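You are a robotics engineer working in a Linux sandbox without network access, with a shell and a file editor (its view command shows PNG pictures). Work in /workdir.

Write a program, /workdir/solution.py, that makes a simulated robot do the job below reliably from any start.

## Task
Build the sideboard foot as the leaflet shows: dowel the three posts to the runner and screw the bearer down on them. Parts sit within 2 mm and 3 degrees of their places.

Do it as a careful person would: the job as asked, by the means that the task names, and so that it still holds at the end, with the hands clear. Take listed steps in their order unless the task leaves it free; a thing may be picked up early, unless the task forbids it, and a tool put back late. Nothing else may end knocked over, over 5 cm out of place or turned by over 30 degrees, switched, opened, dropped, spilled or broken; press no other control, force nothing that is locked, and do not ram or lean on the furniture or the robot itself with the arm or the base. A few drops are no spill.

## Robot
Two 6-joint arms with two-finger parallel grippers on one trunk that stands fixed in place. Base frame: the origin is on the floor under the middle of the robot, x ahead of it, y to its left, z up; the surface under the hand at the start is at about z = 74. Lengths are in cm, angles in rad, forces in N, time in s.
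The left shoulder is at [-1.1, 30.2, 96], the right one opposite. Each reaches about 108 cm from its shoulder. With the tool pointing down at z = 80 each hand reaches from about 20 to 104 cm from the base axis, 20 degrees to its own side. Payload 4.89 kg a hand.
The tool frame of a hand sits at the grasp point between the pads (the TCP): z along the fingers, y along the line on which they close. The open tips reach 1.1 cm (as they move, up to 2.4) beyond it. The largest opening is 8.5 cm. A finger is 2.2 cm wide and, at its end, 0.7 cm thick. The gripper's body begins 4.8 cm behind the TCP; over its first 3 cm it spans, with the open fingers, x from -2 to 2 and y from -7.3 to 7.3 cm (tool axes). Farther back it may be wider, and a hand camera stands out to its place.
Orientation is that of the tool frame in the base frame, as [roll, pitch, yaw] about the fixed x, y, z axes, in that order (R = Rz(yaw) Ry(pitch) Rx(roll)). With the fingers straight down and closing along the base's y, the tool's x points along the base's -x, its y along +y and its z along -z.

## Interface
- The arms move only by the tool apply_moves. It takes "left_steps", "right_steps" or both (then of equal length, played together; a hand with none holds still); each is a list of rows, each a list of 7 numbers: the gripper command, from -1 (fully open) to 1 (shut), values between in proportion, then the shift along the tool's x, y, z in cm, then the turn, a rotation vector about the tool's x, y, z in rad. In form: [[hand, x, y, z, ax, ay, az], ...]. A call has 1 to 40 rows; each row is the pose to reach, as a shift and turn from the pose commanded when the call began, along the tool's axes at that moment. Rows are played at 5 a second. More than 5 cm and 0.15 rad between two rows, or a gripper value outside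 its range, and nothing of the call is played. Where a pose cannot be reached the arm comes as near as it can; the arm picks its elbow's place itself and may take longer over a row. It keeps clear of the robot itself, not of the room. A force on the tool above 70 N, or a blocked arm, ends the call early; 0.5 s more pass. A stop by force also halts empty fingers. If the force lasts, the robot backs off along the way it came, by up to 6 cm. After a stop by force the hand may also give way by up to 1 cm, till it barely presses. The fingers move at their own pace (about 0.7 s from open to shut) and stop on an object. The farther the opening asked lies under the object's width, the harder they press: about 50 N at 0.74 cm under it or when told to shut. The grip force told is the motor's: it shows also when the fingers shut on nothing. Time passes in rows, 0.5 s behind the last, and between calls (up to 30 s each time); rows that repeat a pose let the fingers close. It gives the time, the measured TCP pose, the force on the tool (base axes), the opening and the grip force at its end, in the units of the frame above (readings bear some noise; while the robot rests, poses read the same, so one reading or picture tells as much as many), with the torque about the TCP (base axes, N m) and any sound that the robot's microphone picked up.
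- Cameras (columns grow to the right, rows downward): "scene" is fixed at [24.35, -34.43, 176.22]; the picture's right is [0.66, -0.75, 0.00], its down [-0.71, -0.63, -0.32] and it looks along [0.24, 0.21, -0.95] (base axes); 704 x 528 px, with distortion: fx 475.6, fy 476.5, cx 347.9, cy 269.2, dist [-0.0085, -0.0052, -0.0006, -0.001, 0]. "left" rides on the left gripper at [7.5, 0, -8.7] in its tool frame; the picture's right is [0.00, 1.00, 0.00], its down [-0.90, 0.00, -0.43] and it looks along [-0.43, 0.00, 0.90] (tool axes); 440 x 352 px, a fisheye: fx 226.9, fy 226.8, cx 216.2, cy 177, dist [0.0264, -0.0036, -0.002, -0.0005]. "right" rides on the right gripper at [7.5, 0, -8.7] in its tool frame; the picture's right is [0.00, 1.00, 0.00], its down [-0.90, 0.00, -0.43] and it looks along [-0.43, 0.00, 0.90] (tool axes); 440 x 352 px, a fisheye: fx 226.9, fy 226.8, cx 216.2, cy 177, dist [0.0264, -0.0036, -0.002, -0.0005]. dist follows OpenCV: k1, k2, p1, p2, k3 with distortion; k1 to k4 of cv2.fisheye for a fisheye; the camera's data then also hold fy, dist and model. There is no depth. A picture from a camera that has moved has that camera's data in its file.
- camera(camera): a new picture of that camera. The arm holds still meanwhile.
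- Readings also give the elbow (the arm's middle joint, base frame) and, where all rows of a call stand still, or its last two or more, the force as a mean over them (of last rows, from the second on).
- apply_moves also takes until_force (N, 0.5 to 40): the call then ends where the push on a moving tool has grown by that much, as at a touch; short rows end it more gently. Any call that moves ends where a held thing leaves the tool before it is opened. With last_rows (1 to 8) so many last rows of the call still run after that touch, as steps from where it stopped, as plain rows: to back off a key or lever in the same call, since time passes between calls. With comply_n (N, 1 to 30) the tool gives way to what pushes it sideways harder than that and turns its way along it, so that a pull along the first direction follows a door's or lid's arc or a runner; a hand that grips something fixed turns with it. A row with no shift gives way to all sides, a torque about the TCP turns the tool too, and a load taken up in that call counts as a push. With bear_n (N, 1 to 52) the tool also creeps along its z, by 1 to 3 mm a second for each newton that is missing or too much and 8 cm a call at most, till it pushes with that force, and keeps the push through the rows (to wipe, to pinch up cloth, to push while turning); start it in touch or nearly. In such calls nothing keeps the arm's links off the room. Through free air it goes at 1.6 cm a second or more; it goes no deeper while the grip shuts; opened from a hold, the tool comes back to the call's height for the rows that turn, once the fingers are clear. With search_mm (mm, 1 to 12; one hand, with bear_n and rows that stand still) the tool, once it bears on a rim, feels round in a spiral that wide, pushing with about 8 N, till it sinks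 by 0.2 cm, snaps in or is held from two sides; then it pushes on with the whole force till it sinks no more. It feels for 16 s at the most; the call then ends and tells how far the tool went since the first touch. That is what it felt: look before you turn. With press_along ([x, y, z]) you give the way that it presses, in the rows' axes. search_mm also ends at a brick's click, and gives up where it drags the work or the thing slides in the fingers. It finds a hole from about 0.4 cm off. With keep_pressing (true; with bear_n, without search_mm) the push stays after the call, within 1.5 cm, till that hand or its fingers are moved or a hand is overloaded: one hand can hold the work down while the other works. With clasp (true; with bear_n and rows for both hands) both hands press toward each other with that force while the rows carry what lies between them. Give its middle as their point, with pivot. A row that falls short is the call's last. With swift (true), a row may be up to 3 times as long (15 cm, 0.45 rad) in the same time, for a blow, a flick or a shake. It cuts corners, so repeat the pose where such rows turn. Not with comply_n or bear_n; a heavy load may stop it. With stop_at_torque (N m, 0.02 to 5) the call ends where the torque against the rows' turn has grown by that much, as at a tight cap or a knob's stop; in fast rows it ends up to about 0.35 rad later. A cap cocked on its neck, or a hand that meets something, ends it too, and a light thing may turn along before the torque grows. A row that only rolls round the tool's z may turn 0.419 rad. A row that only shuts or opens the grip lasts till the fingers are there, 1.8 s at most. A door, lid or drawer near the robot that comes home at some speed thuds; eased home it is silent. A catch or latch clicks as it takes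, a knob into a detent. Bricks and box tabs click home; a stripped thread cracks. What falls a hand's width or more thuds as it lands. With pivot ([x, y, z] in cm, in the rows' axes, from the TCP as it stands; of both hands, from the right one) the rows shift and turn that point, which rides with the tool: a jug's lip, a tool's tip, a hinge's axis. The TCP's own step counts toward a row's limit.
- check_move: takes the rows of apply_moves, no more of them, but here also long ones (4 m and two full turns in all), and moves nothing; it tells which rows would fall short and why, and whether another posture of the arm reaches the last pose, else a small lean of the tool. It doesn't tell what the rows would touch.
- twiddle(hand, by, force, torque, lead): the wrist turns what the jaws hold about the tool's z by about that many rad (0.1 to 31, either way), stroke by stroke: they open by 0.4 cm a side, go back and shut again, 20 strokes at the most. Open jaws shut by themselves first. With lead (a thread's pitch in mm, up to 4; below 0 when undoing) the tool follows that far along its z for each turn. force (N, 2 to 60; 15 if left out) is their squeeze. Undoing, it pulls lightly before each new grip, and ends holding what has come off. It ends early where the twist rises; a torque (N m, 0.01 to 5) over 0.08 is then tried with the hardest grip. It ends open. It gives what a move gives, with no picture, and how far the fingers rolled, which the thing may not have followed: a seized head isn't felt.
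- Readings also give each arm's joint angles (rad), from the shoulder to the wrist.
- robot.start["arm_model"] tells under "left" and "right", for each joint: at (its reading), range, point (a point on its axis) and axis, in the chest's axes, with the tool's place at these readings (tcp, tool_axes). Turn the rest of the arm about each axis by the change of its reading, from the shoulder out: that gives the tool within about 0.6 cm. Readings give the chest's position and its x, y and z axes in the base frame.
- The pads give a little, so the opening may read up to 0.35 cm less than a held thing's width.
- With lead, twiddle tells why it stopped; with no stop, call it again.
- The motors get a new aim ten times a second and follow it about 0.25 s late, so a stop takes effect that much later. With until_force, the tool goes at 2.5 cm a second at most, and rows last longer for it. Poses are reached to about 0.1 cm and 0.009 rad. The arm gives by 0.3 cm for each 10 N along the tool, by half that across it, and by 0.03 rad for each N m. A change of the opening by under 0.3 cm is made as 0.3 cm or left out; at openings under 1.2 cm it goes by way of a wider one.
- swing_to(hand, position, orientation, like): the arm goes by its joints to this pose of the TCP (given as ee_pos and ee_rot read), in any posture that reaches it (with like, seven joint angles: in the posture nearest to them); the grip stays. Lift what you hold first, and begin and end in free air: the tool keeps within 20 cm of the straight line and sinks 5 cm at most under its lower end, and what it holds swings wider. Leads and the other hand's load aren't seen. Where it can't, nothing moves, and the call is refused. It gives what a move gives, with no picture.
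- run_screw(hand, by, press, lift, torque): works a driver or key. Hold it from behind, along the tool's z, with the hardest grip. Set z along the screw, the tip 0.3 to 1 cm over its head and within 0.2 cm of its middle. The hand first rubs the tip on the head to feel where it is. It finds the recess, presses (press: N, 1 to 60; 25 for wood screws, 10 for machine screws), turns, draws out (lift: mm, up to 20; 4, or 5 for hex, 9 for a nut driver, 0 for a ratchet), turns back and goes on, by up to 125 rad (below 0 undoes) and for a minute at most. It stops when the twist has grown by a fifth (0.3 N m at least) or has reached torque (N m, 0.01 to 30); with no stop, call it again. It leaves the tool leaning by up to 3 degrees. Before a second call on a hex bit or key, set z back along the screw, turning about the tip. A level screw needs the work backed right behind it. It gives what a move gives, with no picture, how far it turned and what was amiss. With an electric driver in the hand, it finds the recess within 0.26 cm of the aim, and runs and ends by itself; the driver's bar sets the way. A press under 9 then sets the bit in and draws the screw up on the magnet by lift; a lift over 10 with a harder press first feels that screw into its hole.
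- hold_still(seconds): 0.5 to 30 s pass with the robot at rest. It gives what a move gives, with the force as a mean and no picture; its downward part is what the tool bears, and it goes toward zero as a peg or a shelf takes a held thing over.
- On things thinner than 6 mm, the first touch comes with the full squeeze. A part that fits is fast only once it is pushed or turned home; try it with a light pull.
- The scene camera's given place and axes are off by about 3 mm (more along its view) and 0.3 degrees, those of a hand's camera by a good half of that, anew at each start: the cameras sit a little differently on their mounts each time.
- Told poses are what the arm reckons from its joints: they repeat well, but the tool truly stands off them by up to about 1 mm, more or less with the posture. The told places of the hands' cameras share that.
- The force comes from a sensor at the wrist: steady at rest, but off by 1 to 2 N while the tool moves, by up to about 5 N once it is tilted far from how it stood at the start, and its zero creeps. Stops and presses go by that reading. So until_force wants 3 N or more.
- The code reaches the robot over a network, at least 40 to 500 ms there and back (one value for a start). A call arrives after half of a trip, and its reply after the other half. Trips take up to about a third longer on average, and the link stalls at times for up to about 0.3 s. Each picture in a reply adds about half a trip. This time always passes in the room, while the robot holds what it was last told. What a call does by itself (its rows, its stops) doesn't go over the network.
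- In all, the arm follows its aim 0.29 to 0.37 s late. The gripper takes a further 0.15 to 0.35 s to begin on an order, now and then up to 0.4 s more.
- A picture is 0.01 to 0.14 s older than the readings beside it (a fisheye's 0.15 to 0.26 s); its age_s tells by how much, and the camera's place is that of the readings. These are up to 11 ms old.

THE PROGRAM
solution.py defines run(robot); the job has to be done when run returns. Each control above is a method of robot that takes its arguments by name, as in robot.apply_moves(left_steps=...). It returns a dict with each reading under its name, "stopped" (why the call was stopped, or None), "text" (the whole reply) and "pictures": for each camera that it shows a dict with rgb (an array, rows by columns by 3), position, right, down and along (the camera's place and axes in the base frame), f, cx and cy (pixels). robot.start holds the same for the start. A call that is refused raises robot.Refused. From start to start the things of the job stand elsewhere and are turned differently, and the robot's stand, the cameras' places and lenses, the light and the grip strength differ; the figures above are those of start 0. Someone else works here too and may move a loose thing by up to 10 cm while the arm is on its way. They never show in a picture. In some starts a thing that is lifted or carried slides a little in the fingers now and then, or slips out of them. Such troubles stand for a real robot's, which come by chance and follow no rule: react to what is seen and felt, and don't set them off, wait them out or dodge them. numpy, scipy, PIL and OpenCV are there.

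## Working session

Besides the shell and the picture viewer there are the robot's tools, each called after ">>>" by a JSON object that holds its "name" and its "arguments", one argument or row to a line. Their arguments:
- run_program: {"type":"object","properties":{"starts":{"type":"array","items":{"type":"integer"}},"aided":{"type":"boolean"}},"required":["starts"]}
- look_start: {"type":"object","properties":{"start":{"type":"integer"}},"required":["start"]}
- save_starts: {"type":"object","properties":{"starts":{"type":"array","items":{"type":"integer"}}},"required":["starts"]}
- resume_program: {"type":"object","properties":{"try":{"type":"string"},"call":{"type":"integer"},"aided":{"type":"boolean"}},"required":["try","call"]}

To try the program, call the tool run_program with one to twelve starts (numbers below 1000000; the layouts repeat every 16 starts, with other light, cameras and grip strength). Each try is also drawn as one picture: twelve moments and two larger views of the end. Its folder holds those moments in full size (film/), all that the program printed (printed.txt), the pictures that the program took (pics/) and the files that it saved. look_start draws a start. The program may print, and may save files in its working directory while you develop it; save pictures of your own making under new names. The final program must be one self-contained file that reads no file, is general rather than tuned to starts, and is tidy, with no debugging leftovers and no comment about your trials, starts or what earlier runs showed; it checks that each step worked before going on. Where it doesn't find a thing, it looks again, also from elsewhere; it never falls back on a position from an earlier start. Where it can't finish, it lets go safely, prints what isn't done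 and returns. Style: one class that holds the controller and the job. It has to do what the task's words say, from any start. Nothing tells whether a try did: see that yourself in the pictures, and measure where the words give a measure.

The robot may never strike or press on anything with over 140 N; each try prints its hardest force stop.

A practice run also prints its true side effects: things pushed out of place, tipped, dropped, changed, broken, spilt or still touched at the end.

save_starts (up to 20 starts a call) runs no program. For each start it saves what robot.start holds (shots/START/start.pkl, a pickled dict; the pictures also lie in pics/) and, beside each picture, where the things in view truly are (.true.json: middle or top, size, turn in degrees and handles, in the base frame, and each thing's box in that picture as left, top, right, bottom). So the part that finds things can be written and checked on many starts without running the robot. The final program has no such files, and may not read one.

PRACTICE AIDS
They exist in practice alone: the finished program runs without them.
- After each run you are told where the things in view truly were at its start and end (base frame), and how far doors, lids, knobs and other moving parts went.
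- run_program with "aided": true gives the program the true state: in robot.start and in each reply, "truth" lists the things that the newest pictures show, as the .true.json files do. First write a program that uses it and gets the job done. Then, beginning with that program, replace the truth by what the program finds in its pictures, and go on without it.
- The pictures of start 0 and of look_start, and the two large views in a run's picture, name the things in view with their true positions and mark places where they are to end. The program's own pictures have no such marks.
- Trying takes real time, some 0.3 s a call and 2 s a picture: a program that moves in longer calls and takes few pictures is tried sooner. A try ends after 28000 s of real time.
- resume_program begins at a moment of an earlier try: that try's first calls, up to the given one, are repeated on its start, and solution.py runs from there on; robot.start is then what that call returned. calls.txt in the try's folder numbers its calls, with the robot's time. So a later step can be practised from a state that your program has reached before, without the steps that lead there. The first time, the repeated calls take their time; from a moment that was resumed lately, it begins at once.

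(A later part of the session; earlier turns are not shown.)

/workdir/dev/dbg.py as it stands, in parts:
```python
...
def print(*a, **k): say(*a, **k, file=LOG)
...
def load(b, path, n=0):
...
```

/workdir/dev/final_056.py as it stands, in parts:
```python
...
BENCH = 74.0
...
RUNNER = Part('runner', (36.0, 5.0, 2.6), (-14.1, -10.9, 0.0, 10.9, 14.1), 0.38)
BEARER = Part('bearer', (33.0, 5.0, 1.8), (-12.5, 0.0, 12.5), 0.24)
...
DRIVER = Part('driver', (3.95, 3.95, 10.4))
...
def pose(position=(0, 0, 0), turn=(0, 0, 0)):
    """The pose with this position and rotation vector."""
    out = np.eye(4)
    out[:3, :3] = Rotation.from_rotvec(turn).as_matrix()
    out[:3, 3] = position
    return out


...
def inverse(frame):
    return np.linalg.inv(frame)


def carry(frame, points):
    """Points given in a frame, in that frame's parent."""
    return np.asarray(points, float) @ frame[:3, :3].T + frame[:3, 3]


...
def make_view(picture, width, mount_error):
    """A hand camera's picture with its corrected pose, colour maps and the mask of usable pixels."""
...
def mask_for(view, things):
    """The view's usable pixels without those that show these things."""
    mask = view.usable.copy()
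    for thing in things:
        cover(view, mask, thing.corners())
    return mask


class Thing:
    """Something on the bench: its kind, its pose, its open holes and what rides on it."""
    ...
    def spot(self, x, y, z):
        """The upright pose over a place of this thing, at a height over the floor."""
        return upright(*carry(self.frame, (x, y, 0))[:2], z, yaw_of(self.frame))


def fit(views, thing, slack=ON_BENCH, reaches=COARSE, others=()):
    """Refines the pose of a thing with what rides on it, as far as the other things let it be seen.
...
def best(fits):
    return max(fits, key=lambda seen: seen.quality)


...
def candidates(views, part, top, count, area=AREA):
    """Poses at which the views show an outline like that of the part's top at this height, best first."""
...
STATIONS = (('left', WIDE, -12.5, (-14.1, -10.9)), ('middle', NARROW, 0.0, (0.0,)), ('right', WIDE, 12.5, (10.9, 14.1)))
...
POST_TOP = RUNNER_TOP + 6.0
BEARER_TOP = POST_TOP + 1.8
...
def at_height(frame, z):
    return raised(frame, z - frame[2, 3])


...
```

```bash
cd /workdir && cat dev/a_vision.py | sed -n 1,330p
```

```text
"""Builds the sideboard foot: dowels and posts on the runner, the bearer screwed down on them.

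Lengths are in cm, angles in rad, forces in N. A pose is a 4 x 4 matrix in the base frame. A part's
frame has its origin in the middle of its box, x along its length and z up.
"""
from collections import namedtuple
from functools import partial
from itertools import product
from types import SimpleNamespace as Record

import cv2
import numpy as np
from scipy import ndimage
from scipy.interpolate import RegularGridInterpolator
from scipy.optimize import least_squares
from scipy.spatial.transform import Rotation

BENCH = 74.0
BENCH_TINT = np.array([0.84, 1.0, 1.12])
AREA = (16.0, 84.0, -66.0, 46.0)                 # the searched part of the bench: x from, to, y from, to

Part = namedtuple('Part', 'name size marks mark_radius layer edged', defaults=((), 0.0, 'solid', True))
RUNNER = Part('runner', (36.0, 5.0, 2.6), (-14.1, -10.9, 0.0, 10.9, 14.1), 0.38)
BEARER = Part('bearer', (33.0, 5.0, 1.8), (-12.5, 0.0, 12.5), 0.24)
WIDE = Part('wide post', (5.6, 3.6, 6.0), (0.0,), 0.15, 'pale')
NARROW = Part('narrow post', (4.0, 3.6, 6.0), (0.0,), 0.15, 'pale')
DOWEL = Part('dowel', (0.8, 0.8, 3.0))
STAND = Part('stand', (12.0, 6.0, 3.9))
BLOCK = Part('tool block', (19.0, 7.0, 7.0), (), 0.45)
DRIVER = Part('driver', (3.95, 3.95, 10.4))
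HAND_DRIVER = Part('hand driver', (3.4, 3.4, 13.0), edged=False)
DRIVER_SEAT = 4.2                                # from the middle of the block to each tool's hole
COUNTERSINK = 0.1                                # how deep under the bearer's top its holes show
VOXEL = 0.3
ON_BENCH = (3.0, 3.0, 0, 0, 0, 0.5)              # a fit's slack for a thing that rests flat
TUMBLED = (1.0, 1.0, 1.0, 0.4, 0.4, 0.4)         # and for one that may lie any way
COARSE, FINE = (10, 6, 4, 2.5, 2), (3, 2.5, 2)   # how many pixels off a fit looks for edges, round by round


# ---------------------------------------------------------------------------------------- geometry

def pose(position=(0, 0, 0), turn=(0, 0, 0)):
    """The pose with this position and rotation vector."""
    out = np.eye(4)
    out[:3, :3] = Rotation.from_rotvec(turn).as_matrix()
    out[:3, 3] = position
    return out


def upright(x, y, z, yaw):
    return pose((x, y, z), (0, 0, yaw))


def inverse(frame):
    return np.linalg.inv(frame)


def carry(frame, points):
    """Points given in a frame, in that frame's parent."""
    return np.asarray(points, float) @ frame[:3, :3].T + frame[:3, 3]


def turn_of(frame):
    return Rotation.from_matrix(frame[:3, :3]).as_rotvec()


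def yaw_of(frame):
    return np.arctan2(frame[1, 0], frame[0, 0])


def wrap(angle, period=2 * np.pi):
    return (angle + period / 2) % period - period / 2


def tip_reach(width):
    """How far the finger tips stand beyond the TCP at this opening."""
    return 2.4 - 5.7 * (1 - np.sqrt(1 - (width / 11.4 - 0.1) ** 2))


MOUNT = pose((7.5, 0, -8.7), (0, -0.4455, 0)) @ pose(turn=(0, 0, np.pi / 2))   # a hand's camera in the tool frame


# ---------------------------------------------------------------------------------------- pictures

def project(view, points, frame=None):
    """Pixels of base-frame points in a fisheye view."""
    frame = view.frame if frame is None else frame
    local = (np.asarray(points, float) - frame[:3, 3]) @ frame[:3, :3]
    radius = np.hypot(local[..., 0], local[..., 1]) + 1e-9
    angle = np.minimum(np.arctan2(radius, local[..., 2]), 1.5)
    bent = angle * np.polyval([*view.dist[::-1], 1.0], angle ** 2)
    return local[..., :2] * (bent / radius)[..., None] * view.focal + view.centre


def cast(view, pixels, height):
    """Where the rays through these pixels meet the level plane at this height."""
    flat = (np.asarray(pixels, float) - view.centre) / view.focal
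    bent = np.hypot(flat[..., 0], flat[..., 1]) + 1e-9
    angle = bent
    for _ in range(5):
        angle = bent / np.polyval([*view.dist[::-1], 1.0], angle ** 2)
    rays = np.concatenate([flat * (np.sin(angle) / bent)[..., None], np.cos(angle)[..., None]], -1)
    rays = rays @ view.frame[:3, :3].T
    return view.frame[:3, 3] + rays * ((height - view.frame[2, 3]) / rays[..., 2])[..., None]


def sample(image, pixels):
    """The image at these pixels, zero outside it."""
    grid = np.asarray(pixels, np.float32)
    count = grid.size // 2
    rows = np.resize(grid, (count // 512 + 1, 512, 2))
    out = cv2.remap(image, rows, None, cv2.INTER_LINEAR, borderMode=cv2.BORDER_CONSTANT)
    return out.reshape(len(rows) * 512, -1)[:count].reshape(grid.shape[:-1] + image.shape[2:])


def cover(view, mask, points, grow=2):
    """Clears the mask where a convex body with these corners is seen."""
    points = np.asarray(points, float)
    share = np.linspace(0, 1, 5)[:, None, None, None]
    filled = (points[:, None] * share + points[None] * (1 - share)).reshape(-1, 3)
    outline = cv2.convexHull(np.round(project(view, filled)).astype(np.int32))
    cv2.fillConvexPoly(mask, outline, 0)
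    cv2.polylines(mask, [outline], True, 0, 2 * grow + 1)


def finger_boxes(width):
    """The gripper's fingers and links as (low corner, high corner) in the tool frame, for +y."""
    half, tip = width / 2, tip_reach(width)
    return [((-1.15, half, tip - 4.0), (1.15, half + 0.8, tip)),
            ((-0.9, half, tip - 6.0), (0.9, half + 1.7, tip - 1.6)),
            ((-1.9, half * 0.8 + 0.2, tip - 7.5), (1.9, half + 3.6, tip - 4.6)),
            ((-1.9, 0.5 * half + 0.6, -9.0), (1.9, 7.5, tip - 6.0))]


def make_view(picture, width, mount_error):
    """A hand camera's picture with its corrected pose, colour maps and the mask of usable pixels."""
    told = np.eye(4)
    left, _, right = np.linalg.svd(np.array([picture['right'], picture['down'], picture['along']], float).T)
    told[:3, :3], told[:3, 3] = left @ right, picture['position']
    view = Record(told=told, frame=told @ mount_error, tool=told @ inverse(MOUNT),
                  dist=np.array(picture['dist'], float), centre=np.array([picture['cx'], picture['cy']]),
                  focal=np.array([picture['f'], picture['fy']]))
    rgb = cv2.GaussianBlur(picture['rgb'].astype(np.float32), (0, 0), 0.7)
    rows, columns = np.indices(rgb.shape[:2])
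    usable = ((np.hypot(columns - view.centre[0], rows - view.centre[1]) < 1.04 * view.focal[0])
              & (rows < view.centre[1] + 0.56 * view.focal[1])).astype(np.uint8)
    usable[:2] = usable[:, :2] = usable[:, -2:] = 0
    for (low, high), side in product(finger_boxes(width), (1, -1)):
        cover(view, usable, carry(view.tool, np.array(list(product(*zip(low, high)))) * (1, side, 1)))
    view.usable = usable.astype(np.float32)
    red, green, blue = rgb[usable > 0].T
    blueness = (blue - red) / (blue + red + 20)
    bench = np.median(rgb[usable > 0][blueness > 0.55 * np.percentile(blueness, 92)], axis=0)
    view.rgb = rgb * (BENCH_TINT * bench[1] / bench).astype(np.float32)
    view.light = np.log(rgb.mean(axis=2) + 8)
    view.warmth = (view.rgb[..., 0] - view.rgb[..., 2]) / (view.rgb[..., 0] + view.rgb[..., 2] + 20)
    glare = np.clip((rgb.min(axis=2) - 215) / 25, 0, 1)
    view.solid = np.maximum(np.clip((view.warmth + 0.105) / 0.06, 0, 1), glare)
    view.pale = view.solid * np.clip((0.17 - view.warmth) / 0.05, 0, 1)
    hue, saturation = hue_of(view.rgb)
    orange = np.clip((saturation - 0.6) / 0.12, 0, 1) * np.clip((13 - np.abs(hue - 19)) / 3, 0, 1)
    view.orange = orange.astype(np.float32)
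    return view


def hue_of(rgb):
    """Hue in degrees and saturation of colours in the last axis."""
    red, green, blue = np.moveaxis(np.asarray(rgb, float), -1, 0)
    high, low = np.max(rgb, axis=-1), np.min(rgb, axis=-1)
    return np.degrees(np.arctan2(np.sqrt(3) * (green - blue), 2 * red - green - blue)), (high - low) / (high + 1)


# ---------------------------------------------------------------------------------------- fitting

def box_edges(size, eye):
    """Points on the box edges seen from the eye (box frame): place, direction, on the outline or not."""
    size = np.asarray(size, float)
    points, directions, outline = [], [], []
    for axis in range(3):
        first, second = (axis + 1) % 3, (axis + 2) % 3
        for a, b in product((-1, 1), repeat=2):
            seen = [sign * eye[k] > size[k] / 2 for k, sign in ((first, a), (second, b))]
            if not any(seen):
                continue
            count = int(np.clip(size[axis] / 0.3, 4, 28))
            edge = np.zeros((count, 3))
            edge[:, axis] = np.linspace(-1, 1, count) * (size[axis] / 2 - min(0.35, size[axis] / 5))
            edge[:, first], edge[:, second] = a * size[first] / 2, b * size[second] / 2
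            points.append(edge)
            directions.append(np.tile(np.eye(3)[axis], (count, 1)))
            outline.append(np.full(count, not all(seen)))
    return np.concatenate(points), np.concatenate(directions), np.concatenate(outline)


def peak(scores):
    """Sub-sample index and height of the highest value in each row, and whether it is a true peak."""
    highest = np.argmax(scores, axis=1)
    inner = np.clip(highest, 1, scores.shape[1] - 2)
    before, at, after = (scores[np.arange(len(inner)), inner + k] for k in (-1, 0, 1))
    shift = 0.5 * (before - after) / np.minimum(before - 2 * at + after, -1e-9)
    return inner + np.clip(shift, -0.5, 0.5), at, highest == inner


def find_edges(view, usable, part, frame, reach):
    """Looks across the part's predicted edges, up to reach pixels away, for the real ones."""
    points, directions, outline = box_edges(part.size, carry(inverse(frame), view.frame[:3, 3]))
    pixels = project(view, carry(frame, points))
    along = project(view, carry(frame, points + 0.05 * directions)) - pixels
    length = np.linalg.norm(along, axis=1, keepdims=True)
    along /= length + 1e-9
    normals = along[:, ::-1] * (1, -1)
    inward = project(view, carry(frame, points * 0.98)) - pixels
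    normals *= np.where(np.sum(normals * inward, axis=1) > 0, -1, 1)[:, None]
    steps = np.arange(-reach - 1, reach + 1.1, 0.5)
    grid = (pixels[:, None] + steps[:, None] * normals[:, None])[None] + \
        np.array([-1.5, 0, 1.5])[:, None, None, None] * along[:, None]
    seen = (sample(usable, grid[1])[:, np.abs(steps) <= 3] > 0.99).all(axis=1) & (length[:, 0] > 0.08) & part.edged
    free = sample(usable, grid[1])[:, 2:-2] > 0.99
    solid = sample(view.solid, grid).mean(axis=0)
    if reach > 3:
        seen &= outline
        scores = (solid[:, :-4] - solid[:, 4:]) * (1 - 0.4 * np.abs(steps[2:-2]) / reach)
        floor = 0.15
    else:
        colour = sample(view.rgb, grid).mean(axis=0)
        change = colour[:, 4:] - colour[:, :-4]
        change -= 0.6 * change.mean(axis=2, keepdims=True)
        scores = np.linalg.norm(change, axis=2) / (colour.mean(axis=(1, 2))[:, None] + 10)
        floor = 0.035
    index, height, true = peak(scores * free)
    offsets = steps[2] + 0.5 * index
    found = seen & true & (height > floor)
    kinds = np.stack([directions[:, 0], 1 - directions[:, 0]], axis=1)
    return Record(points=points[found], normals=normals[found], weights=np.clip(height / floor / 3, 0.3, 1)[found],
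                  pixels=(pixels + offsets[:, None] * normals)[found],
                  votes=kinds[found], sought=kinds[seen].sum(axis=0))


def find_mark(view, usable, frame, place, radius, reach):
    """The pixel of a dark round hole near this place of the frame, and its darkness (None if hidden)."""
    step = 0.03
    line = np.arange(-int((reach + 2.2 * radius) / step), int((reach + 2.2 * radius) / step) + 1) * step
    patch = np.stack([*np.meshgrid(line, line, indexing='ij'), np.zeros((len(line),) * 2)], -1) + place
    pixels = project(view, carry(frame, patch))
    middle = len(line) // 2
    near = slice(middle - int(1.4 * radius / step), middle + int(1.4 * radius / step) + 1)
    if sample(usable, pixels[near, near]).min() < 0.99:
        return None, None
    light = sample(view.light, pixels)
    level = np.median(light)
    dark = np.clip(level - light, -0.2, 0.75) * (sample(usable, pixels) > 0.99)
    score = cv2.GaussianBlur(dark, (0, 0), 0.6 * radius / step) - cv2.GaussianBlur(dark, (0, 0), 1.4 * radius / step)
    window = np.hypot(*np.meshgrid(line, line)) <= reach
    row, column = np.unravel_index(np.argmax(np.where(window, score, -1)), score.shape)
    if np.hypot(line[row], line[column]) > reach - 1.5 * step:
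        return None, 0.0
    cuts = score[row - 1:row + 2, column], score[row, column - 1:column + 2]
    shift = [peak(np.array([cut]))[0][0] - 1 for cut in cuts]
    spot = np.add(place, (line[row] + step * shift[0], line[column] + step * shift[1], 0))
    return project(view, carry(frame, spot)), float(score[row, column])


def observe(view, usable, part, frame, reach, marks):
    """The edge points and holes of a part found in a view, as constraints along pixel directions.

    Each has votes for the part's place across and along its length; sought sums those of all in view.
    """
    seen = find_edges(view, usable, part, frame, reach)
    seen.edges, seen.marks = len(seen.points), []
    for x in marks if reach <= 4 else ():
        place = np.array([x, 0, part.size[2] / 2 - COUNTERSINK * (part is BEARER)])
        pixel, darkness = find_mark(view, usable, frame, place, part.mark_radius, 0.45)
        seen.sought = seen.sought + (0, 4 * (darkness is not None))
        if darkness and darkness > 0.33 * part.mark_radius:
            seen.marks.append(x)
            seen.points = np.vstack([seen.points, place, place])
            seen.normals = np.vstack([seen.normals, np.eye(2)])
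            seen.pixels = np.vstack([seen.pixels, pixel, pixel])
            seen.votes = np.vstack([seen.votes, (0, 2), (0, 2)])
            seen.weights = np.append(seen.weights, [16 * part.mark_radius] * 2)
    return seen


def misfit(view, seen, frame, camera=None):
    return np.sum((project(view, carry(frame, seen.points), camera) - seen.pixels) * seen.normals, axis=1)


def soften(errors, scale):
    """Residuals whose squares sum to a Cauchy loss."""
    return np.sign(errors) * scale * np.sqrt(np.log1p((errors / scale) ** 2))


def mask_for(view, things):
    """The view's usable pixels without those that show these things."""
    mask = view.usable.copy()
    for thing in things:
        cover(view, mask, thing.corners())
    return mask


class Thing:
    """Something on the bench: its kind, its pose, its open holes and what rides on it."""

    def __init__(self, part, frame):
        self.part, self.frame, self.holes, self.riders = part, frame, list(part.marks), []
        self.in_hand = self.width = None

    def put(self, frame):
        for rider in self.riders:
            rider.put(frame @ inverse(self.frame) @ rider.frame)
        self.frame = frame

    def corners(self):
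        return carry(self.frame, np.array(list(product((-0.5, 0.5), repeat=3))) * self.part.size)

    def top(self):
        return self.corners()[:, 2].max()

    def spot(self, x, y, z):
        """The upright pose over a place of this thing, at a height over the floor."""
        return upright(*carry(self.frame, (x, y, 0))[:2], z, yaw_of(self.frame))


def fit(views, thing, slack=ON_BENCH, reaches=COARSE, others=()):
    """Refines the pose of a thing with what rides on it, as far as the other things let it be seen.

    slack is the prior's spread along and about the thing's axes; 0 is fixed. The result's quality is
    the share of the edge points and holes in view that lie where the pose puts them.
    """
    free = np.flatnonzero(slack)
```

```bash
cd /workdir && python3 - <<'E'
import glob,re
for d in sorted(glob.glob('runs/0[345][678]_start*')):
    if d.split('/')[1][:3] not in ('037','048','056'): continue
    L=[l.split() for l in open(d+'/calls.txt')]
    out=[]
    for a,b in zip(L,L[1:]):
        if b[3]=='run_screw': out.append(round(float(b[1])-float(a[1])))
    print(d[5:],out)
E
sed -n 330,470p dev/a_vision.py
```

```text
037_start162 [42, 32, 43, 31, 32, 34]
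037_start163 [43, 30, 94, 31, 30, 44, 30]
037_start164 [44, 35, 42, 30, 34, 30]
037_start165 [43, 78, 46, 71, 58, 76, 47, 62, 79]
037_start166 [28, 30, 45, 32, 30, 32]
037_start167 [42, 32, 37, 31, 29, 34]
037_start168 [42, 33, 44, 34, 41, 34]
037_start169 [42, 33, 40, 28, 36, 31]
037_start170 [44, 42, 30, 44, 30, 30, 31]
037_start171 [28, 31, 31, 29, 37, 33]
037_start172 [41, 30, 42, 33, 39, 32]
037_start173 [42, 34, 45, 36, 48, 36]
048_start174 [42, 38, 43, 33, 31, 36]
048_start175 [42, 31, 34, 33, 45, 34]
048_start176 [43, 64, 40, 73, 69, 37, 32, 29, 26, 26]
048_start177 []
048_start178 [43, 31, 31, 31, 76, 34]
048_start179 [43, 31, 35, 38, 43, 32]
048_start180 [47, 32, 41, 36, 32, 33]
048_start181 [94, 32, 45, 31, 43, 30]
048_start182 [41, 31, 29, 32, 31, 34]
048_start183 [81, 36, 47, 30, 34, 34]
048_start184 [45, 31, 41, 30, 32, 34]
048_start185 [42, 33, 30, 30, 41, 30]
056_start186 [44, 30, 41, 28, 38, 32]
056_start187 [31, 33, 47, 32, 44, 34]
056_start188 [45, 31, 41, 33, 94, 30]
056_start189 [28, 30, 42, 30, 42, 30]
056_start190 [32, 76, 32, 42, 32, 43, 31]
056_start191 [42, 30, 43, 34, 29, 33]
056_start192 [45, 33, 41, 31, 47, 32]
056_start193 [42, 33, 42, 71, 26, 74, 36, 74]
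056_start194 [42, 32, 36, 34, 44, 32]
056_start195 [47, 30, 43, 30, 35, 32]
056_start196 [42, 32, 46, 30, 46, 33]
056_start197 [45, 33, 40, 28, 31, 32]
    free = np.flatnonzero(slack)
    members = [thing] + thing.riders
    sights = [Record(view=view, member=member, offset=inverse(thing.frame) @ member.frame,
                     alone=mask_for(view, [other for other in (*members, *others) if other is not member]),
                     open=mask_for(view, [other for other in (*members, *others) if other.top() > member.top() + 0.1]))
              for view, member in product(views, members)]

    def placed(values):
        change = np.zeros(6)
        change[free] = values
        return thing.frame @ pose(change[:3], change[3:])

    def misfits(values):
        frame = placed(values)
        return [misfit(sight.view, s, frame @ sight.offset) for sight, s in zip(sights, seen)]

    def residuals(trial):
        terms = [s.weights * soften(errors, max(0.7, reach / 4)) for s, errors in zip(seen, misfits(trial))]
        return np.concatenate(terms + [trial / np.asarray(slack)[free]])

    values = np.zeros(len(free))
    for reach in reaches:
        seen = [observe(sight.view, sight.alone if reach > 3 else sight.open, sight.member.part,
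                        placed(values) @ sight.offset, reach, sight.member.holes) for sight in sights]
        values = least_squares(residuals, values, method='lm', max_nfev=40).x
    good = sum(s.votes[np.abs(errors) < 1.2].sum(axis=0) for s, errors in zip(seen, misfits(values)))
    sought = sum(s.sought for s in seen)
    return Record(part=thing.part, frame=placed(values), quality=np.mean(good / np.maximum(sought, 8)), sought=sought,
                  marks={x for sight, s in zip(sights, seen) if sight.member is thing for x in s.marks})


def best(fits):
    return max(fits, key=lambda seen: seen.quality)


def calibrate(views, start):
    """The camera's error on its mount, from views of the runner's holes with the hand turned differently."""
    values = np.zeros(9)
    spread = np.array([0.15, 0.15, 0.15, 0.004, 0.004, 0.004, 2, 2, 0.2])

    def unpack(trial):
        return pose(trial[:3], trial[3:6]), start @ upright(trial[6], trial[7], 0, trial[8])

    for reach in (6, 4, 3, 2):
        error, frame = unpack(values)
        for view in views:
            view.frame = view.told @ error
        seen = [observe(view, view.usable, RUNNER, frame, reach, RUNNER.marks) for view in views]

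        def residuals(trial):
            error, frame = unpack(trial)
            return np.concatenate([s.weights * soften(misfit(v, s, frame, v.told @ error), max(0.7, reach / 4))
                                   for v, s in zip(views, seen)] + [trial / spread])

        values = least_squares(residuals, values, method='lm', x_scale=spread).x
    error, frame = unpack(values)
    errors = np.concatenate([misfit(v, s, frame, v.told @ error)[s.edges:] for v, s in zip(views, seen)])
    return error, frame, errors


# ---------------------------------------------------------------------------------------- searching

def plan_grid(step, area=AREA):
    return np.stack(np.meshgrid(np.arange(area[0], area[1], step), np.arange(area[2], area[3], step),
                                indexing='ij'), -1)


def hull(views, grid, height, layer='solid'):
    """How surely no view sees the bench through each point of a level grid, and how many views see it."""
    points = np.dstack([grid, np.full(grid.shape[:2], height)])
    solid, count = np.ones(grid.shape[:2], np.float32), np.zeros(grid.shape[:2])
    for view in views:
        pixels = project(view, points)
        usable = sample(view.usable, pixels) > 0.99
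        solid = np.where(usable, np.minimum(solid, sample(getattr(view, layer), pixels)), solid)
        count += usable
    return solid * (count > 0), count


def candidates(views, part, top, count, area=AREA):
    """Poses at which the views show an outline like that of the part's top at this height, best first."""
    step, gap, rim = 0.25, 0.4, 1.2
    grid = plan_grid(step, area)
    solid, seen = hull(views, grid, top - 0.1, part.layer)
    solid[seen == 0] = 0.6
    length, width = part.size[:2]
    half = int((np.hypot(length, width) / 2 + rim) / step) + 2
    x, y = np.meshgrid(*[np.arange(-half, half + 1) * step] * 2, indexing='ij')
    merit, yaws = np.zeros_like(solid), np.zeros_like(solid)
    for yaw in np.arange(-np.pi, 0, min(0.13, 0.9 / length)):
        along = np.abs(x * np.cos(yaw) + y * np.sin(yaw)) - length / 2
        across = np.abs(y * np.cos(yaw) - x * np.sin(yaw)) - width / 2
        zones = [(0.7, (along < 0) & (across < 0)),
                 (0.3, (along < 0) & (along > -0.8) & (across < 0)),
                 (-0.45, (along > gap) & (along < rim) & (across < 0)),
                 (-0.45, (across > gap) & (across < rim) & (along < 0))]
        kernel = sum(weight * zone / zone.sum() for weight, zone in zones)
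        score = cv2.filter2D(solid, -1, kernel.astype(np.float32), borderType=cv2.BORDER_REPLICATE)
        yaws[score > merit] = yaw
        merit = np.maximum(merit, score)
    found = []
    while len(found) < count and merit.max() > 0.45:
        cell = np.unravel_index(np.argmax(merit), merit.shape)
        found.append(upright(*grid[cell], top - part.size[2] / 2, yaws[cell]))
        merit[np.linalg.norm(grid - grid[cell], axis=2) < max(3.0, length / 5)] = 0
    return found


def clutter_map(views, things):
    """A function that tells how far places are from anything on the bench besides these things."""
    step = 0.5
    grid = plan_grid(step, (0, 100, -70, 70))
    solid, seen = hull(views, grid, BENCH)
    clutter = (solid > 0.5) | (seen == 0)
    for thing in things:
        local = carry(inverse(thing.frame), np.dstack([grid, np.zeros(grid.shape[:2])]))
        clutter &= (np.abs(local[..., :2]) > np.divide(thing.part.size[:2], 2) + 2).any(axis=-1)
    distance = step * ndimage.distance_transform_edt(~ndimage.binary_opening(clutter, np.ones((7, 7))))
    axes = grid[:, 0, 0], grid[0, :, 1]
    return RegularGridInterpolator(axes, distance, 'nearest', bounds_error=False, fill_value=0)


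def carve(views, middle, reach, others, layer):
    """Places over the bench round a middle, and how surely each is filled by something besides the others."""
    (x, y), heights = middle, np.arange(BENCH - 0.45, BENCH + 15, VOXEL)
    grid = plan_grid(VOXEL, (x - reach, x + reach, y - reach, y + reach))
    places = np.stack([np.dstack([grid, np.full(grid.shape[:2], z)]) for z in heights], axis=2)
    solid = np.dstack([filled * (seen > 1) for filled, seen in (hull(views, grid, z, layer) for z in heights)])
    solid[places[..., 2] < BENCH] = 0
    for other in others:
        solid[(np.abs(carry(inverse(other.frame), places)) < np.divide(other.part.size, 2)).all(axis=-1)] = 0
    return places, solid


def stretched_poses(views, part, middle, others, clearance):
    """For each long lump round a place that is no other thing: poses of the part along it, rolled any way."""
    places, solid = carve(views, middle, 30, others, 'solid')
    solid[clearance(places[:, :, 0, :2]) < 1] = 0
    points = places[solid > 0.5]
    unexplained = sum(sample(mask_for(view, others), project(view, points)) for view in views)
    solid[solid > 0.5] = unexplained > 0.5
```

```bash
cd /workdir && python3 - <<'E'
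import glob,pickle,numpy as np,os,sys
sys.path.insert(0,'dev')
np.set_printoptions(precision=2,suppress=True,linewidth=200)
shown=False
for d in sorted(glob.glob('runs/03[0-6]*'))+sorted(glob.glob('runs/02[2-9]*')):
    fs=sorted(glob.glob(d+'/v*.pkl'))
    rows=[];last=None
    for f in fs:
        v=pickle.load(open(f,'rb'))
        if not v.get('truth') or 'screw' not in v['who']: continue
        T={t['name']:t for t in v['truth']}
        if 'foot bearer' in T and 'foot runner' in T:
            b,r=T['foot bearer'],T['foot runner']
            if not shown: print(b,r); shown=True
            yaw=np.radians(r['yaw']); dd=np.subtract(b['centre'],r['centre'])[:2]
            key=(round(dd@[np.cos(yaw),np.sin(yaw)],2),round(dd@[-np.sin(yaw),np.cos(yaw)],2),round((b['yaw']-r['yaw']+90)%180-90,2))
            if key!=last: rows.append((os.path.basename(f)[1:4],tuple(map(float,key)))); last=key
    if rows: print(d[5:],rows)
E
```

```text
{'name': 'foot bearer', 'centre': [47.7, -1.4, 83.5], 'size': [33.0, 5.0, 1.8], 'yaw': -91.0, 'tilt': 180, 'foot_top_z': [82.6, 84.4]} {'name': 'foot runner', 'centre': [47.7, -1.4, 75.3], 'size': [36.0, 5.0, 2.6], 'yaw': -91.0, 'tilt': 180, 'foot_top_z': [74.0, 76.6]}
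032_start138 [('266', (0.0, 0.0, 0.0)), ('418', (0.1, 0.0, 0.0)), ('421', (0.0, 0.0, 0.0))]
032_start141 [('264', (0.0, 0.0, 0.0)), ('292', (-0.06, 0.13, -1.0)), ('331', (-0.06, 0.13, 0.0)), ('352', (0.0, 0.0, 0.0)), ('413', (0.03, 0.1, 0.0)), ('417', (0.0, 0.0, 0.0))]
032_start142 [('252', (0.0, 0.0, 0.0))]
032_start143 [('264', (0.1, -0.1, 0.0)), ('289', (0.0, 0.0, 0.0)), ('364', (0.0, 0.0, 1.0)), ('368', (0.0, 0.0, 0.0))]
032_start144 [('275', (0.01, 0.1, 0.0)), ('411', (0.0, 0.0, 0.0))]
032_start145 [('243', (0.0, 0.0, 0.0))]
032_start146 [('281', (0.0, 0.0, 0.0))]
032_start147 [('269', (0.1, 0.0, -1.0)), ('294', (0.0, 0.0, 0.0)), ('352', (0.0, 0.0, -1.0)), ('374', (0.1, 0.01, 0.0)), ('378', (0.1, 0.1, 0.0)), ('381', (0.1, 0.0, 0.0))]
032_start149 [('260', (0.0, 0.0, 0.0))]
034_start139 [('260', (0.0, 0.0, 0.0))]
036_start150 [('249', (-0.09, 0.11, 0.0)), ('294', (0.01, 0.1, 0.0)), ('336', (0.0, 0.0, 0.0)), ('341', (-0.1, 0.01, 0.0)), ('344', (0.0, 0.0, 0.0))]
036_start151 [('276', (0.1, -0.03, 0.0)), ('300', (0.0, 0.0, 0.0))]
036_start152 [('255', (0.1, -0.0, 1.0)), ('282', (0.1, -0.1, 0.0)), ('303', (0.1, -0.0, 0.0)), ('326', (0.0, 0.0, 0.0))]
036_start153 [('264', (-0.0, -0.1, 0.0)), ('289', (0.0, 0.0, 1.0)), ('308', (0.0, 0.0, 0.0))]
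036_start154 [('241', (0.0, -0.1, 0.0)), ('269', (0.0, 0.0, 0.0))]
036_start155 [('263', (0.0, 0.1, 0.0)), ('286', (0.0, 0.1, -1.0)), ('307', (0.0, 0.0, 0.0))]
036_start156 [('309', (0.0, 0.0, 0.0))]
036_start157 [('270', (0.12, 0.07, 1.0)), ('293', (0.03, 0.1, 0.0)), ('337', (0.12, 0.07, 0.0)), ('341', (0.0, 0.0, 0.0))]
036_start158 [('253', (0.1, -0.01, 0.0)), ('277', (0.0, 0.0, 0.0)), ('326', (0.0, 0.0, 1.0)), ('330', (0.0, 0.0, 0.0)), ('333', (0.1, -0.01, 0.0))]
036_start160 [('250', (0.0, 0.0, 0.0)), ('277', (0.0, 0.0, 1.0)), ('299', (0.0, 0.0, 0.0))]
036_start161 [('247', (0.0, 0.0, 0.0)), ('270', (-0.1, 0.03, 0.0)), ('289', (-0.07, 0.12, 0.0)), ('314', (0.0, 0.0, 0.0))]
023_start114 [('299', (0.1, -0.02, -1.0)), ('313', (0.1, -0.02, 0.0)), ('349', (0.0, 0.0, 0.0))]
024_start120 [('263', (0.1, -0.0, 0.0))]
024_start121 [('263', (0.1, -0.0, 0.0)), ('277', (0.0, 0.0, 0.0)), ('310', (0.0, 0.1, 0.0)), ('313', (0.0, 0.0, 0.0))]
024_start122 [('250', (0.1, 0.0, 0.0))]
024_start123 [('264', (0.0, 0.0, 0.0))]
024_start124 [('261', (0.02, -0.1, 0.0))]
024_start125 [('269', (0.1, -0.03, 0.0)), ('283', (0.0, 0.0, 0.0))]
026_start125 [('243', (0.0, 0.0, 0.0))]
029_start125 [('265', (0.09, -0.03, 0.0)), ('351', (0.0, 0.0, 0.0))]
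```

```bash
cd /workdir && cat > dev/t47.py <<'E'
import sys, json, cv2, glob, os, numpy as np
sys.path.insert(0, '/workdir/dev')
from final_056 import *
np.set_printoptions(precision=2, suppress=True, linewidth=200)
def view(run, n, width):
    d = json.load(open(f'/workdir/runs/{run}/pics/{n}.json')); d['rgb'] = cv2.imread(f'/workdir/runs/{run}/pics/{n}.png')[..., ::-1].copy()
    v = make_view(d, width, np.eye(4))
    drv = Thing(DRIVER, v.tool @ pose((0, 0, 2.35), (np.pi, 0, 0)))
    v.usable = mask_for(v, [drv]); return v
def one(run):
    L = [l.split() for l in open(f'runs/{run}/calls.txt')]
    pics = [os.path.basename(p)[:-4] for p in sorted(glob.glob(f'runs/{run}/pics/*.png')) if not os.path.basename(p).startswith('000')]
    seq = []; k = 0
    for a, b in zip([['0', '0']] + L, L):
        if b[3] == 'camera': seq.append(pics[k]); k += 1
        elif b[3] == 'run_screw': seq.append(round(float(b[1]) - float(a[1])))
    idx = [i for i, s in enumerate(seq) if isinstance(s, int)]
    if not idx: return
    # drives: run_screw followed by a low camera
    def z(n): return json.load(open(f'runs/{run}/pics/{n}.json'))['position']
    drives = [i for i in idx if abs(z(seq[i - 1])[2] - 121.1) < 1.5 and seq[i-1].endswith('right')]
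    first = drives[0]
    v = view(run, seq[first - 1], 4.2)
    x, y = v.frame[:2, 3]
    starts = candidates([v], BEARER, BEARER_TOP, 3, (x - 25, x + 15, y - 15, y + 40))
    b = best(fit([v], Thing(BEARER, s), reaches=(5, 4, 2.5, 2)) for s in starts)
    out = [run, f'q{b.quality:.2f}']
    for i in range(first - 3, len(seq)):
        n = seq[i]
        if isinstance(n, int): out.append(f'[{n}s]'); continue
        if not n.endswith('right'): continue
        p = z(n)
        if p[2] > 119 or p[0] > b.frame[0, 3] + 3 or p[1] > b.frame[1, 3] - 20: continue
        v = view(run, n, 4.2)
        runner = Thing(RUNNER, at_height(b.frame, BENCH + 1.3)); runner.holes = []
        runner.riders = [Thing(part, runner.spot(xx, 0, POST_TOP - 3)) for _, part, xx, _ in STATIONS]
        for r in runner.riders: r.holes = []
        bearer = Thing(BEARER, b.frame); bearer.holes = []
        fb = fit([v], bearer, reaches=(3, 3, 2.5, 2))
        bearer.frame = fb.frame
        fr = fit([v], runner, reaches=(3, 3, 2.5, 2), others=[bearer])
        if min(fb.quality, fr.quality) < 0.5: continue
        rel = inverse(fr.frame) @ fb.frame
        out.append(f'{n[:3]}: L{carry(rel, (-12.5, 0, 0))[1]:+.2f} R{carry(rel, (12.5, 0, 0))[1]:+.2f}')
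    return ' '.join(out)
if __name__ == '__main__':
    from multiprocessing import Pool
    runs = [d[5:] for d in sorted(glob.glob('runs/0[345][678]_start*')) if d[5:8] in ('037', '048', '056')]
    for r in Pool(4).imap(one, runs): print(r)
E
nproc; time python3 dev/t47.py
```

```text
2
037_start162 q0.67 [42s] 323: L-0.04 R+0.09 [32s] 335: L-0.03 R+0.04 [43s] 344: L-0.05 R+0.03 [31s] 357: L+0.02 R+0.01 [32s] 367: L+0.01 R+0.01 [34s]
037_start163 q0.68 [43s] 320: L-0.07 R+0.15 [30s] 332: L-0.04 R+0.05 [94s] 341: L-0.04 R+0.03 [31s] 353: L-1.58 R-0.24 [30s] 363: L-0.90 R-0.11 [44s] 372: L-1.37 R-0.22 [30s]
037_start164 q0.86 [44s] 419: L-0.10 R+0.02 [35s] 431: L-0.41 R-0.07 [42s] 440: L-0.35 R-0.06 [30s] 455: L-0.27 R-0.09 [34s] 464: L-0.28 R-0.10 [30s]
037_start165 q0.69 [43s] 306: L+0.12 R-0.00 [78s] [46s] 337: L-0.66 R-0.35 [71s] 347: L-0.68 R-0.28 [58s] [76s] [47s] [62s] [79s] 390: L-3.01 R-0.01 395: L-3.19 R-0.06 400: L-3.54 R-0.13 405: L-3.16 R-0.08 410: L-3.20 R-0.06
037_start166 q0.63 [28s] 309: L-0.02 R+0.07 [30s] 321: L-0.03 R+0.05 [45s] 331: L-0.03 R+0.03 [32s] 345: L+0.03 R+0.03 [30s] 354: L+0.01 R+0.03 [32s]
037_start167 q0.59 [42s] [32s] 330: L+0.23 R+0.05 [37s] 339: L+0.22 R+0.06 [31s] 351: L+0.13 R+0.07 [29s] 361: L+0.14 R+0.06 [34s] 387: L+1.12 R+0.15
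037_start168 q0.76 [42s] 444: L-0.06 R-0.07 [33s] 456: L-0.11 R+0.01 [44s] 467: L-0.11 R+0.02 [34s] 479: L-0.02 R+0.02 [41s] 490: L-0.05 R+0.03 [34s]
037_start169 q0.67 [42s] 314: L+0.04 R-0.07 [33s] 326: L+0.12 R+0.00 [40s] 337: L+0.01 R+0.05 [28s] 349: L-0.36 R+0.01 [36s] 360: L-0.43 R-0.01 [31s]
037_start170 q0.80 [42s] [30s] 350: L-0.08 R-0.05 [44s] 361: L-0.07 R-0.05 [30s] 373: L-0.08 R-0.02 [30s] 383: L-0.06 R-0.02 [31s]
037_start171 q0.83 [28s] 336: L+0.05 R-0.02 [31s] 348: L+0.02 R+0.03 [31s] 357: L+0.04 R+0.03 [29s] 369: L-0.00 R+0.05 [37s] 379: L-0.00 R+0.05 [33s]
037_start172 q0.90 [41s] 334: L-0.23 R+0.10 [30s] 346: L+0.04 R+0.00 [42s] 356: L+0.03 R+0.02 [33s] 368: L+0.04 R+0.02 [39s] 377: L+0.04 R+0.01 [32s]
037_start173 q1.00 [42s] 334: L-0.16 R+0.03 [34s] 346: L-0.17 R+0.09 [45s] 356: L-0.14 R+0.08 [36s] 368: L-0.12 R-0.03 [48s] 381: L-0.17 R-0.05 [36s]
048_start174 q0.63 [42s] 306: L+0.11 R+0.07 [38s] 318: L+0.16 R+0.04 [43s] 328: L+0.16 R+0.04 [33s] 341: L+0.07 R+0.05 [31s] 352: L+0.08 R+0.04 [36s]
048_start175 q0.70 [42s] [31s] 352: L+0.03 R-0.02 [34s] 361: L+0.00 R-0.02 [33s] 373: L+0.02 R-0.00 [45s] 383: L+0.03 R-0.01 [34s]
048_start176 q0.63 [43s] 318: L+0.18 R+0.14 [64s] 330: L+0.20 R+0.04 [40s] 339: L+0.22 R+0.05 [73s] [69s] 359: L+0.16 R+0.03 [37s] 369: L+0.12 R+0.04 [32s] [29s] [26s] [26s]
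None
048_start178 q0.68 [43s] 318: L+0.15 R+0.00 [31s] 331: L+0.15 R+0.02 [31s] 344: L+0.14 R+0.02 [31s] 366: L+0.38 R-0.03 379: L+0.12 R+0.00 [76s] 391: L+0.10 R+0.01 [34s]
048_start179 q0.57 [43s] [31s] [35s] 357: L+0.02 R+0.05 [38s] [43s] [32s]
048_start180 q0.96 [47s] 312: L-0.12 R-0.03 [32s] 324: L-0.15 R-0.01 [41s] 335: L-0.20 R-0.01 [36s] 347: L-0.50 R-0.05 [32s] 356: L-0.54 R-0.10 [33s]
048_start181 q0.60 [94s] 315: L+0.09 R+0.10 [32s] [45s] [31s] [43s] [30s] 383: L+0.47 R-0.10
048_start182 q0.89 [41s] 342: L+0.09 R+0.10 [31s] 354: L+0.17 R+0.06 [29s] 367: L+0.13 R+0.06 [32s] 380: L+0.12 R+0.05 [31s] 393: L+0.09 R+0.04 [34s]
048_start183 q1.00 [81s] [36s] 319: L-0.06 R+0.01 [47s] 329: L-0.08 R+0.02 [30s] 341: L-0.07 R-0.03 [34s] 352: L-0.07 R-0.03 [34s]
048_start184 q0.75 [45s] 320: L-0.04 R+0.12 [31s] 332: L+0.05 R+0.04 [41s] 341: L+0.06 R+0.01 [30s] 354: L+0.02 R+0.03 [32s] 364: L-0.01 R+0.01 [34s]
048_start185 q0.62 [42s] 305: L+0.05 R+0.09 [33s] [30s] 326: L-0.03 R+0.07 [30s] [41s] 347: L-0.18 R+0.30 [30s]
056_start186 q0.65 [44s] [30s] 327: L+0.14 R-0.01 [41s] 336: L+0.15 R+0.00 [28s] 348: L+0.01 R+0.02 [38s] 357: L-0.01 R+0.04 [32s]
056_start187 q0.85 [31s] 327: L-0.05 R+0.02 [33s] 339: L+0.10 R+0.05 [47s] 348: L+0.11 R+0.07 [32s] 360: L-0.02 R+0.06 [44s] 369: L+0.06 R+0.04 [34s]
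056_start188 q0.93 [45s] 308: L-0.31 R+0.06 [31s] 320: L+0.19 R+0.06 [41s] 329: L+0.19 R+0.07 [33s] 344: L+0.12 R+0.06 [94s] 354: L+0.11 R+0.08 [30s]
056_start189 q0.81 [28s] 329: L-0.09 R+0.09 [30s] [42s] 350: L-0.08 R+0.06 [30s] 362: L-0.06 R-0.04 [42s] 371: L-0.07 R-0.02 [30s] 401: L+0.16 R+0.04
056_start190 q0.49 [76s] 351: L+0.19 R+0.15 [32s] 363: L+0.15 R+0.04 [42s] 372: L+0.11 R+0.04 [32s] 385: L+0.05 R+0.07 [43s] 394: L+0.05 R+0.08 [31s]
056_start191 q0.87 [42s] 308: L+0.03 R-0.02 [30s] 320: L+0.04 R-0.01 [43s] 330: L+0.01 R+0.00 [34s] 343: L+0.01 R+0.01 [29s] 352: L-0.03 R+0.03 [33s]
056_start192 q0.92 [45s] 314: L-0.04 R-0.07 [33s] 326: L-0.07 R-0.05 [41s] 335: L-0.08 R-0.06 [31s] 351: L+0.01 R-0.04 [47s] 362: L+0.04 R-0.03 [32s]
056_start193 q0.94 [42s] 353: L-0.13 R-0.09 [33s] 365: L-0.15 R-0.00 [42s] 375: L-0.15 R+0.03 [71s] [26s] [74s] [36s] [74s] 416: L-0.23 R+0.02 423: L-0.11 R+0.03
056_start194 q0.55 [42s] 309: L-0.03 R+0.06 [32s] 325: L-0.03 R+0.03 [36s] 334: L-0.00 R+0.04 [34s] 346: L+0.02 R+0.02 [44s] 355: L+0.03 R+0.01 [32s]
056_start195 q0.69 [47s] 335: L-0.02 R-0.01 [30s] 347: L-0.02 R+0.03 [43s] 356: L-0.02 R+0.03 [30s] 385: L-0.31 R-0.04 394: L-0.23 R+0.14 [35s] 405: L-1.02 R-0.14 [32s]
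056_start196 q0.70 [42s] [32s] [46s] [30s] [46s] [33s]
056_start197 q0.79 [45s] 313: L+0.04 R+0.11 [33s] 325: L+0.04 R+0.03 [40s] 334: L+0.05 R+0.04 [28s] 355: L-0.36 R-0.02 357: L-1.24 R-0.14 365: L+0.01 R+0.04 [31s] 378: L+0.02 R+0.04 [32s] 414: L-0.37 R-0.10
real	0m20.611s
user	0m37.983s
sys	0m0.752s
```

```bash
cd /workdir && cat > dev/t48.py <<'E'
import sys, json, cv2, glob, os, numpy as np
sys.path.insert(0, '/workdir/dev')
from final_056 import *
np.set_printoptions(precision=2, suppress=True, linewidth=200)
def view(run, n, width, mount=np.eye(4)):
    d = json.load(open(f'/workdir/runs/{run}/pics/{n}.json')); d['rgb'] = cv2.imread(f'/workdir/runs/{run}/pics/{n}.png')[..., ::-1].copy()
    return make_view(d, width, mount)
def one(run):
    L = [l.split() for l in open(f'runs/{run}/calls.txt')]
    pics = [os.path.basename(p)[:-4] for p in sorted(glob.glob(f'runs/{run}/pics/*.png')) if not os.path.basename(p).startswith('000')]
    seq = []; k = 0
    for a, b in zip([['0', '0']] + L, L):
        if b[3] == 'camera': seq.append(pics[k]); k += 1
        elif b[3] == 'run_screw': seq.append(round(float(b[1]) - float(a[1])))
    idx = [i for i, s in enumerate(seq) if isinstance(s, int)]
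    if not idx: return
    def z(n): return json.load(open(f'runs/{run}/pics/{n}.json'))['position']
    lefts = [n for n in seq[:idx[0]] if n.endswith('left')]
    return run + ' ' + ' '.join(f'{n[:3]}:{z(n)[2]:.1f}' for n in lefts[-14:]) + ' ' + str([seq[i] for i in idx])
if __name__ == '__main__':
    runs = [d[5:] for d in sorted(glob.glob('runs/0[345][678]_start*')) if d[5:8] in ('037', '048', '056')]
    for r in map(one, runs): print(r)
E
python3 dev/t48.py
```

```text
037_start162 129:95.6 134:89.8 176:94.4 184:95.9 185:95.9 190:89.6 253:94.3 261:95.8 262:95.8 265:89.8 277:99.7 279:99.7 286:85.1 296:102.1 [42, 32, 43, 31, 32, 34]
037_start163 175:110.7 178:110.7 180:94.4 187:95.7 188:95.7 193:89.6 256:94.4 263:95.6 264:95.6 268:89.8 278:99.7 280:99.8 286:85.0 294:102.1 [43, 30, 94, 31, 30, 44, 30]
037_start164 342:110.7 344:110.7 347:102.2 349:102.2 351:102.2 353:97.2 366:99.7 368:99.7 370:99.7 372:88.7 374:99.7 376:99.7 380:85.0 393:102.2 [44, 35, 42, 30, 34, 30]
037_start165 121:95.7 126:89.9 164:94.4 171:95.6 172:95.6 175:89.7 237:94.4 244:95.6 245:95.6 252:89.7 264:99.7 266:99.7 272:85.0 282:102.1 [43, 78, 46, 71, 58, 76, 47, 62, 79]
037_start166 119:95.8 123:89.9 161:94.4 169:95.7 170:95.7 176:89.7 238:94.4 248:95.5 249:95.5 257:89.8 269:99.8 271:99.8 275:85.1 285:102.1 [28, 30, 45, 32, 30, 32]
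037_start167 174:110.7 176:110.7 179:94.3 185:95.7 186:95.7 190:89.5 250:94.3 258:95.7 259:95.7 263:90.0 275:99.7 277:99.7 281:85.1 295:102.2 [42, 32, 37, 31, 29, 34]
037_start168 342:88.7 349:96.2 363:99.6 365:99.8 367:99.7 376:96.2 390:99.6 392:99.7 394:99.7 396:88.6 398:99.7 400:99.7 409:85.0 418:102.1 [42, 33, 44, 34, 41, 34]
037_start169 122:95.7 125:89.9 170:94.4 177:95.6 178:95.6 181:89.6 245:94.4 252:95.7 253:95.7 260:89.9 272:99.8 274:99.8 279:85.1 287:102.2 [42, 33, 40, 28, 36, 31]
037_start170 246:94.3 255:94.3 257:110.6 259:110.7 261:110.6 264:110.6 266:94.4 273:95.7 274:95.7 278:89.7 289:99.7 291:99.7 297:85.0 306:102.1 [44, 42, 30, 44, 30, 30, 31]
037_start171 144:95.7 149:89.8 190:94.5 198:95.9 199:95.9 203:89.6 267:94.4 274:95.7 275:95.7 281:89.8 293:99.7 295:99.6 300:85.0 311:102.1 [28, 31, 31, 29, 37, 33]
037_start172 243:110.7 245:110.7 247:110.7 249:94.4 260:95.8 261:95.8 264:90.0 276:99.8 278:99.7 284:85.1 294:102.1 297:102.1 301:93.6 310:102.1 [41, 30, 42, 33, 39, 32]
037_start173 224:98.7 232:98.5 236:95.2 254:94.3 261:95.6 262:95.6 266:89.9 279:99.8 281:99.8 285:85.1 296:102.1 298:102.1 302:93.6 311:102.1 [42, 34, 45, 36, 48, 36]
048_start174 125:95.7 130:90.0 169:94.4 176:95.7 177:95.7 181:89.5 242:94.3 250:95.9 251:95.9 255:89.6 266:99.7 269:99.7 274:85.1 283:102.1 [42, 38, 43, 33, 31, 36]
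048_start175 266:99.8 272:85.1 277:110.6 279:110.8 281:110.7 283:110.8 286:99.7 288:99.8 290:99.7 292:88.7 294:99.7 296:99.7 300:85.1 310:102.1 [42, 31, 34, 33, 45, 34]
048_start176 182:89.6 246:94.3 248:110.7 250:110.7 252:110.7 254:110.7 257:94.5 263:95.8 264:95.8 267:90.0 279:99.7 281:99.8 286:85.0 295:102.1 [43, 64, 40, 73, 69, 37, 32, 29, 26, 26]
None
048_start178 128:95.7 133:89.8 173:94.3 180:95.7 181:95.7 186:89.6 248:94.5 256:95.5 257:95.5 260:89.9 272:99.7 274:99.7 283:85.1 294:102.2 [43, 31, 31, 31, 76, 34]
048_start179 234:94.6 242:95.7 243:95.7 248:89.8 259:99.8 262:99.8 266:85.1 276:102.1 278:102.1 282:93.6 293:102.1 295:102.1 301:93.7 311:102.1 [43, 31, 35, 38, 43, 32]
048_start180 122:95.7 126:89.8 168:94.4 178:95.6 179:95.6 182:89.6 243:94.5 250:95.5 251:95.5 255:89.9 267:99.7 269:99.7 275:85.0 287:102.2 [47, 32, 41, 36, 32, 33]
048_start181 121:95.8 125:89.9 165:94.4 176:95.8 177:95.8 184:89.7 248:94.4 255:95.6 256:95.6 261:89.8 272:99.6 275:99.7 279:85.0 290:102.2 [94, 32, 45, 31, 43, 30]
048_start182 260:94.4 268:95.5 269:95.5 272:89.8 284:99.7 286:99.7 291:99.7 293:110.7 296:110.7 298:110.7 300:110.7 302:99.7 307:85.1 318:102.1 [41, 31, 29, 32, 31, 34]
048_start183 120:95.7 123:89.8 168:94.4 174:95.6 175:95.6 181:89.6 242:94.4 249:95.5 250:95.5 254:89.9 266:99.8 268:99.7 274:85.1 285:102.2 [81, 36, 47, 30, 34, 34]
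048_start184 130:95.7 134:89.7 173:94.4 185:95.7 186:95.7 190:89.6 254:94.5 260:113.7 261:113.7 268:89.9 280:99.7 282:99.7 286:85.0 296:102.2 [45, 31, 41, 30, 32, 34]
048_start185 127:95.8 130:89.9 169:94.4 176:95.6 177:95.6 180:89.6 241:94.4 248:95.7 249:95.7 255:89.8 266:99.7 269:99.7 273:85.1 282:102.0 [42, 33, 30, 30, 41, 30]
056_start186 131:95.8 136:89.9 178:94.4 186:95.6 187:95.6 192:89.5 251:94.5 259:95.5 260:95.5 263:89.9 275:99.7 277:99.7 282:85.0 293:102.1 [44, 30, 41, 28, 38, 32]
056_start187 186:110.8 188:110.9 191:94.4 199:95.7 200:95.7 204:89.5 263:94.5 270:95.8 271:95.8 275:89.8 287:99.7 289:99.8 293:85.1 303:102.1 [31, 33, 47, 32, 44, 34]
056_start188 124:95.8 129:89.9 168:94.4 176:95.9 177:95.9 181:89.6 244:94.5 251:95.9 252:95.9 255:90.0 267:99.7 269:99.7 274:85.0 284:102.0 [45, 31, 41, 33, 94, 30]
056_start189 177:95.6 181:89.7 224:114.4 230:98.7 238:98.5 242:95.2 259:94.2 268:95.5 269:95.5 272:90.0 285:99.8 287:99.8 293:85.1 302:102.2 [28, 30, 42, 30, 42, 30]
056_start190 252:94.5 263:95.5 264:95.5 267:89.8 279:99.8 281:99.7 287:99.7 289:110.7 291:110.7 293:110.6 295:110.7 297:99.7 303:85.0 312:102.1 [32, 76, 32, 42, 32, 43, 31]
056_start191 123:95.8 126:89.9 164:94.4 173:95.7 174:95.7 179:93.0 239:94.5 246:95.6 247:95.6 251:89.8 263:99.7 265:99.8 270:85.0 279:102.2 [42, 30, 43, 34, 29, 33]
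056_start192 172:110.7 174:110.7 177:94.4 183:95.6 184:95.6 188:89.6 249:94.3 256:95.7 257:95.7 260:90.0 272:99.7 274:99.8 280:85.1 289:102.0 [45, 33, 41, 31, 47, 32]
056_start193 251:89.8 262:99.8 265:99.8 270:85.2 280:102.1 282:102.1 286:93.6 297:102.1 299:102.1 303:93.6 312:102.0 314:102.1 318:93.7 327:102.1 [42, 33, 42, 71, 26, 74, 36, 74]
056_start194 125:95.7 128:89.8 167:94.3 174:95.8 175:95.8 180:89.7 241:94.4 249:95.7 250:95.7 254:89.9 265:99.7 268:99.8 273:85.1 283:102.1 [42, 32, 36, 34, 44, 32]
056_start195 188:95.7 189:95.7 194:89.7 256:94.5 264:95.7 265:95.7 268:89.9 280:99.7 282:99.7 287:85.1 295:102.2 297:102.2 302:93.7 310:102.2 [47, 30, 43, 30, 35, 32]
056_start196 174:95.6 175:95.6 178:89.6 241:94.4 250:95.5 251:95.5 255:90.2 267:99.7 269:99.7 274:85.0 284:102.1 286:102.1 291:93.6 299:102.2 [42, 32, 46, 30, 46, 33]
056_start197 128:95.8 132:89.7 174:94.5 181:95.8 182:95.8 187:89.7 247:94.4 257:95.5 258:95.5 261:89.6 273:99.8 275:99.8 280:85.1 289:102.1 [45, 33, 40, 28, 31, 32]
```

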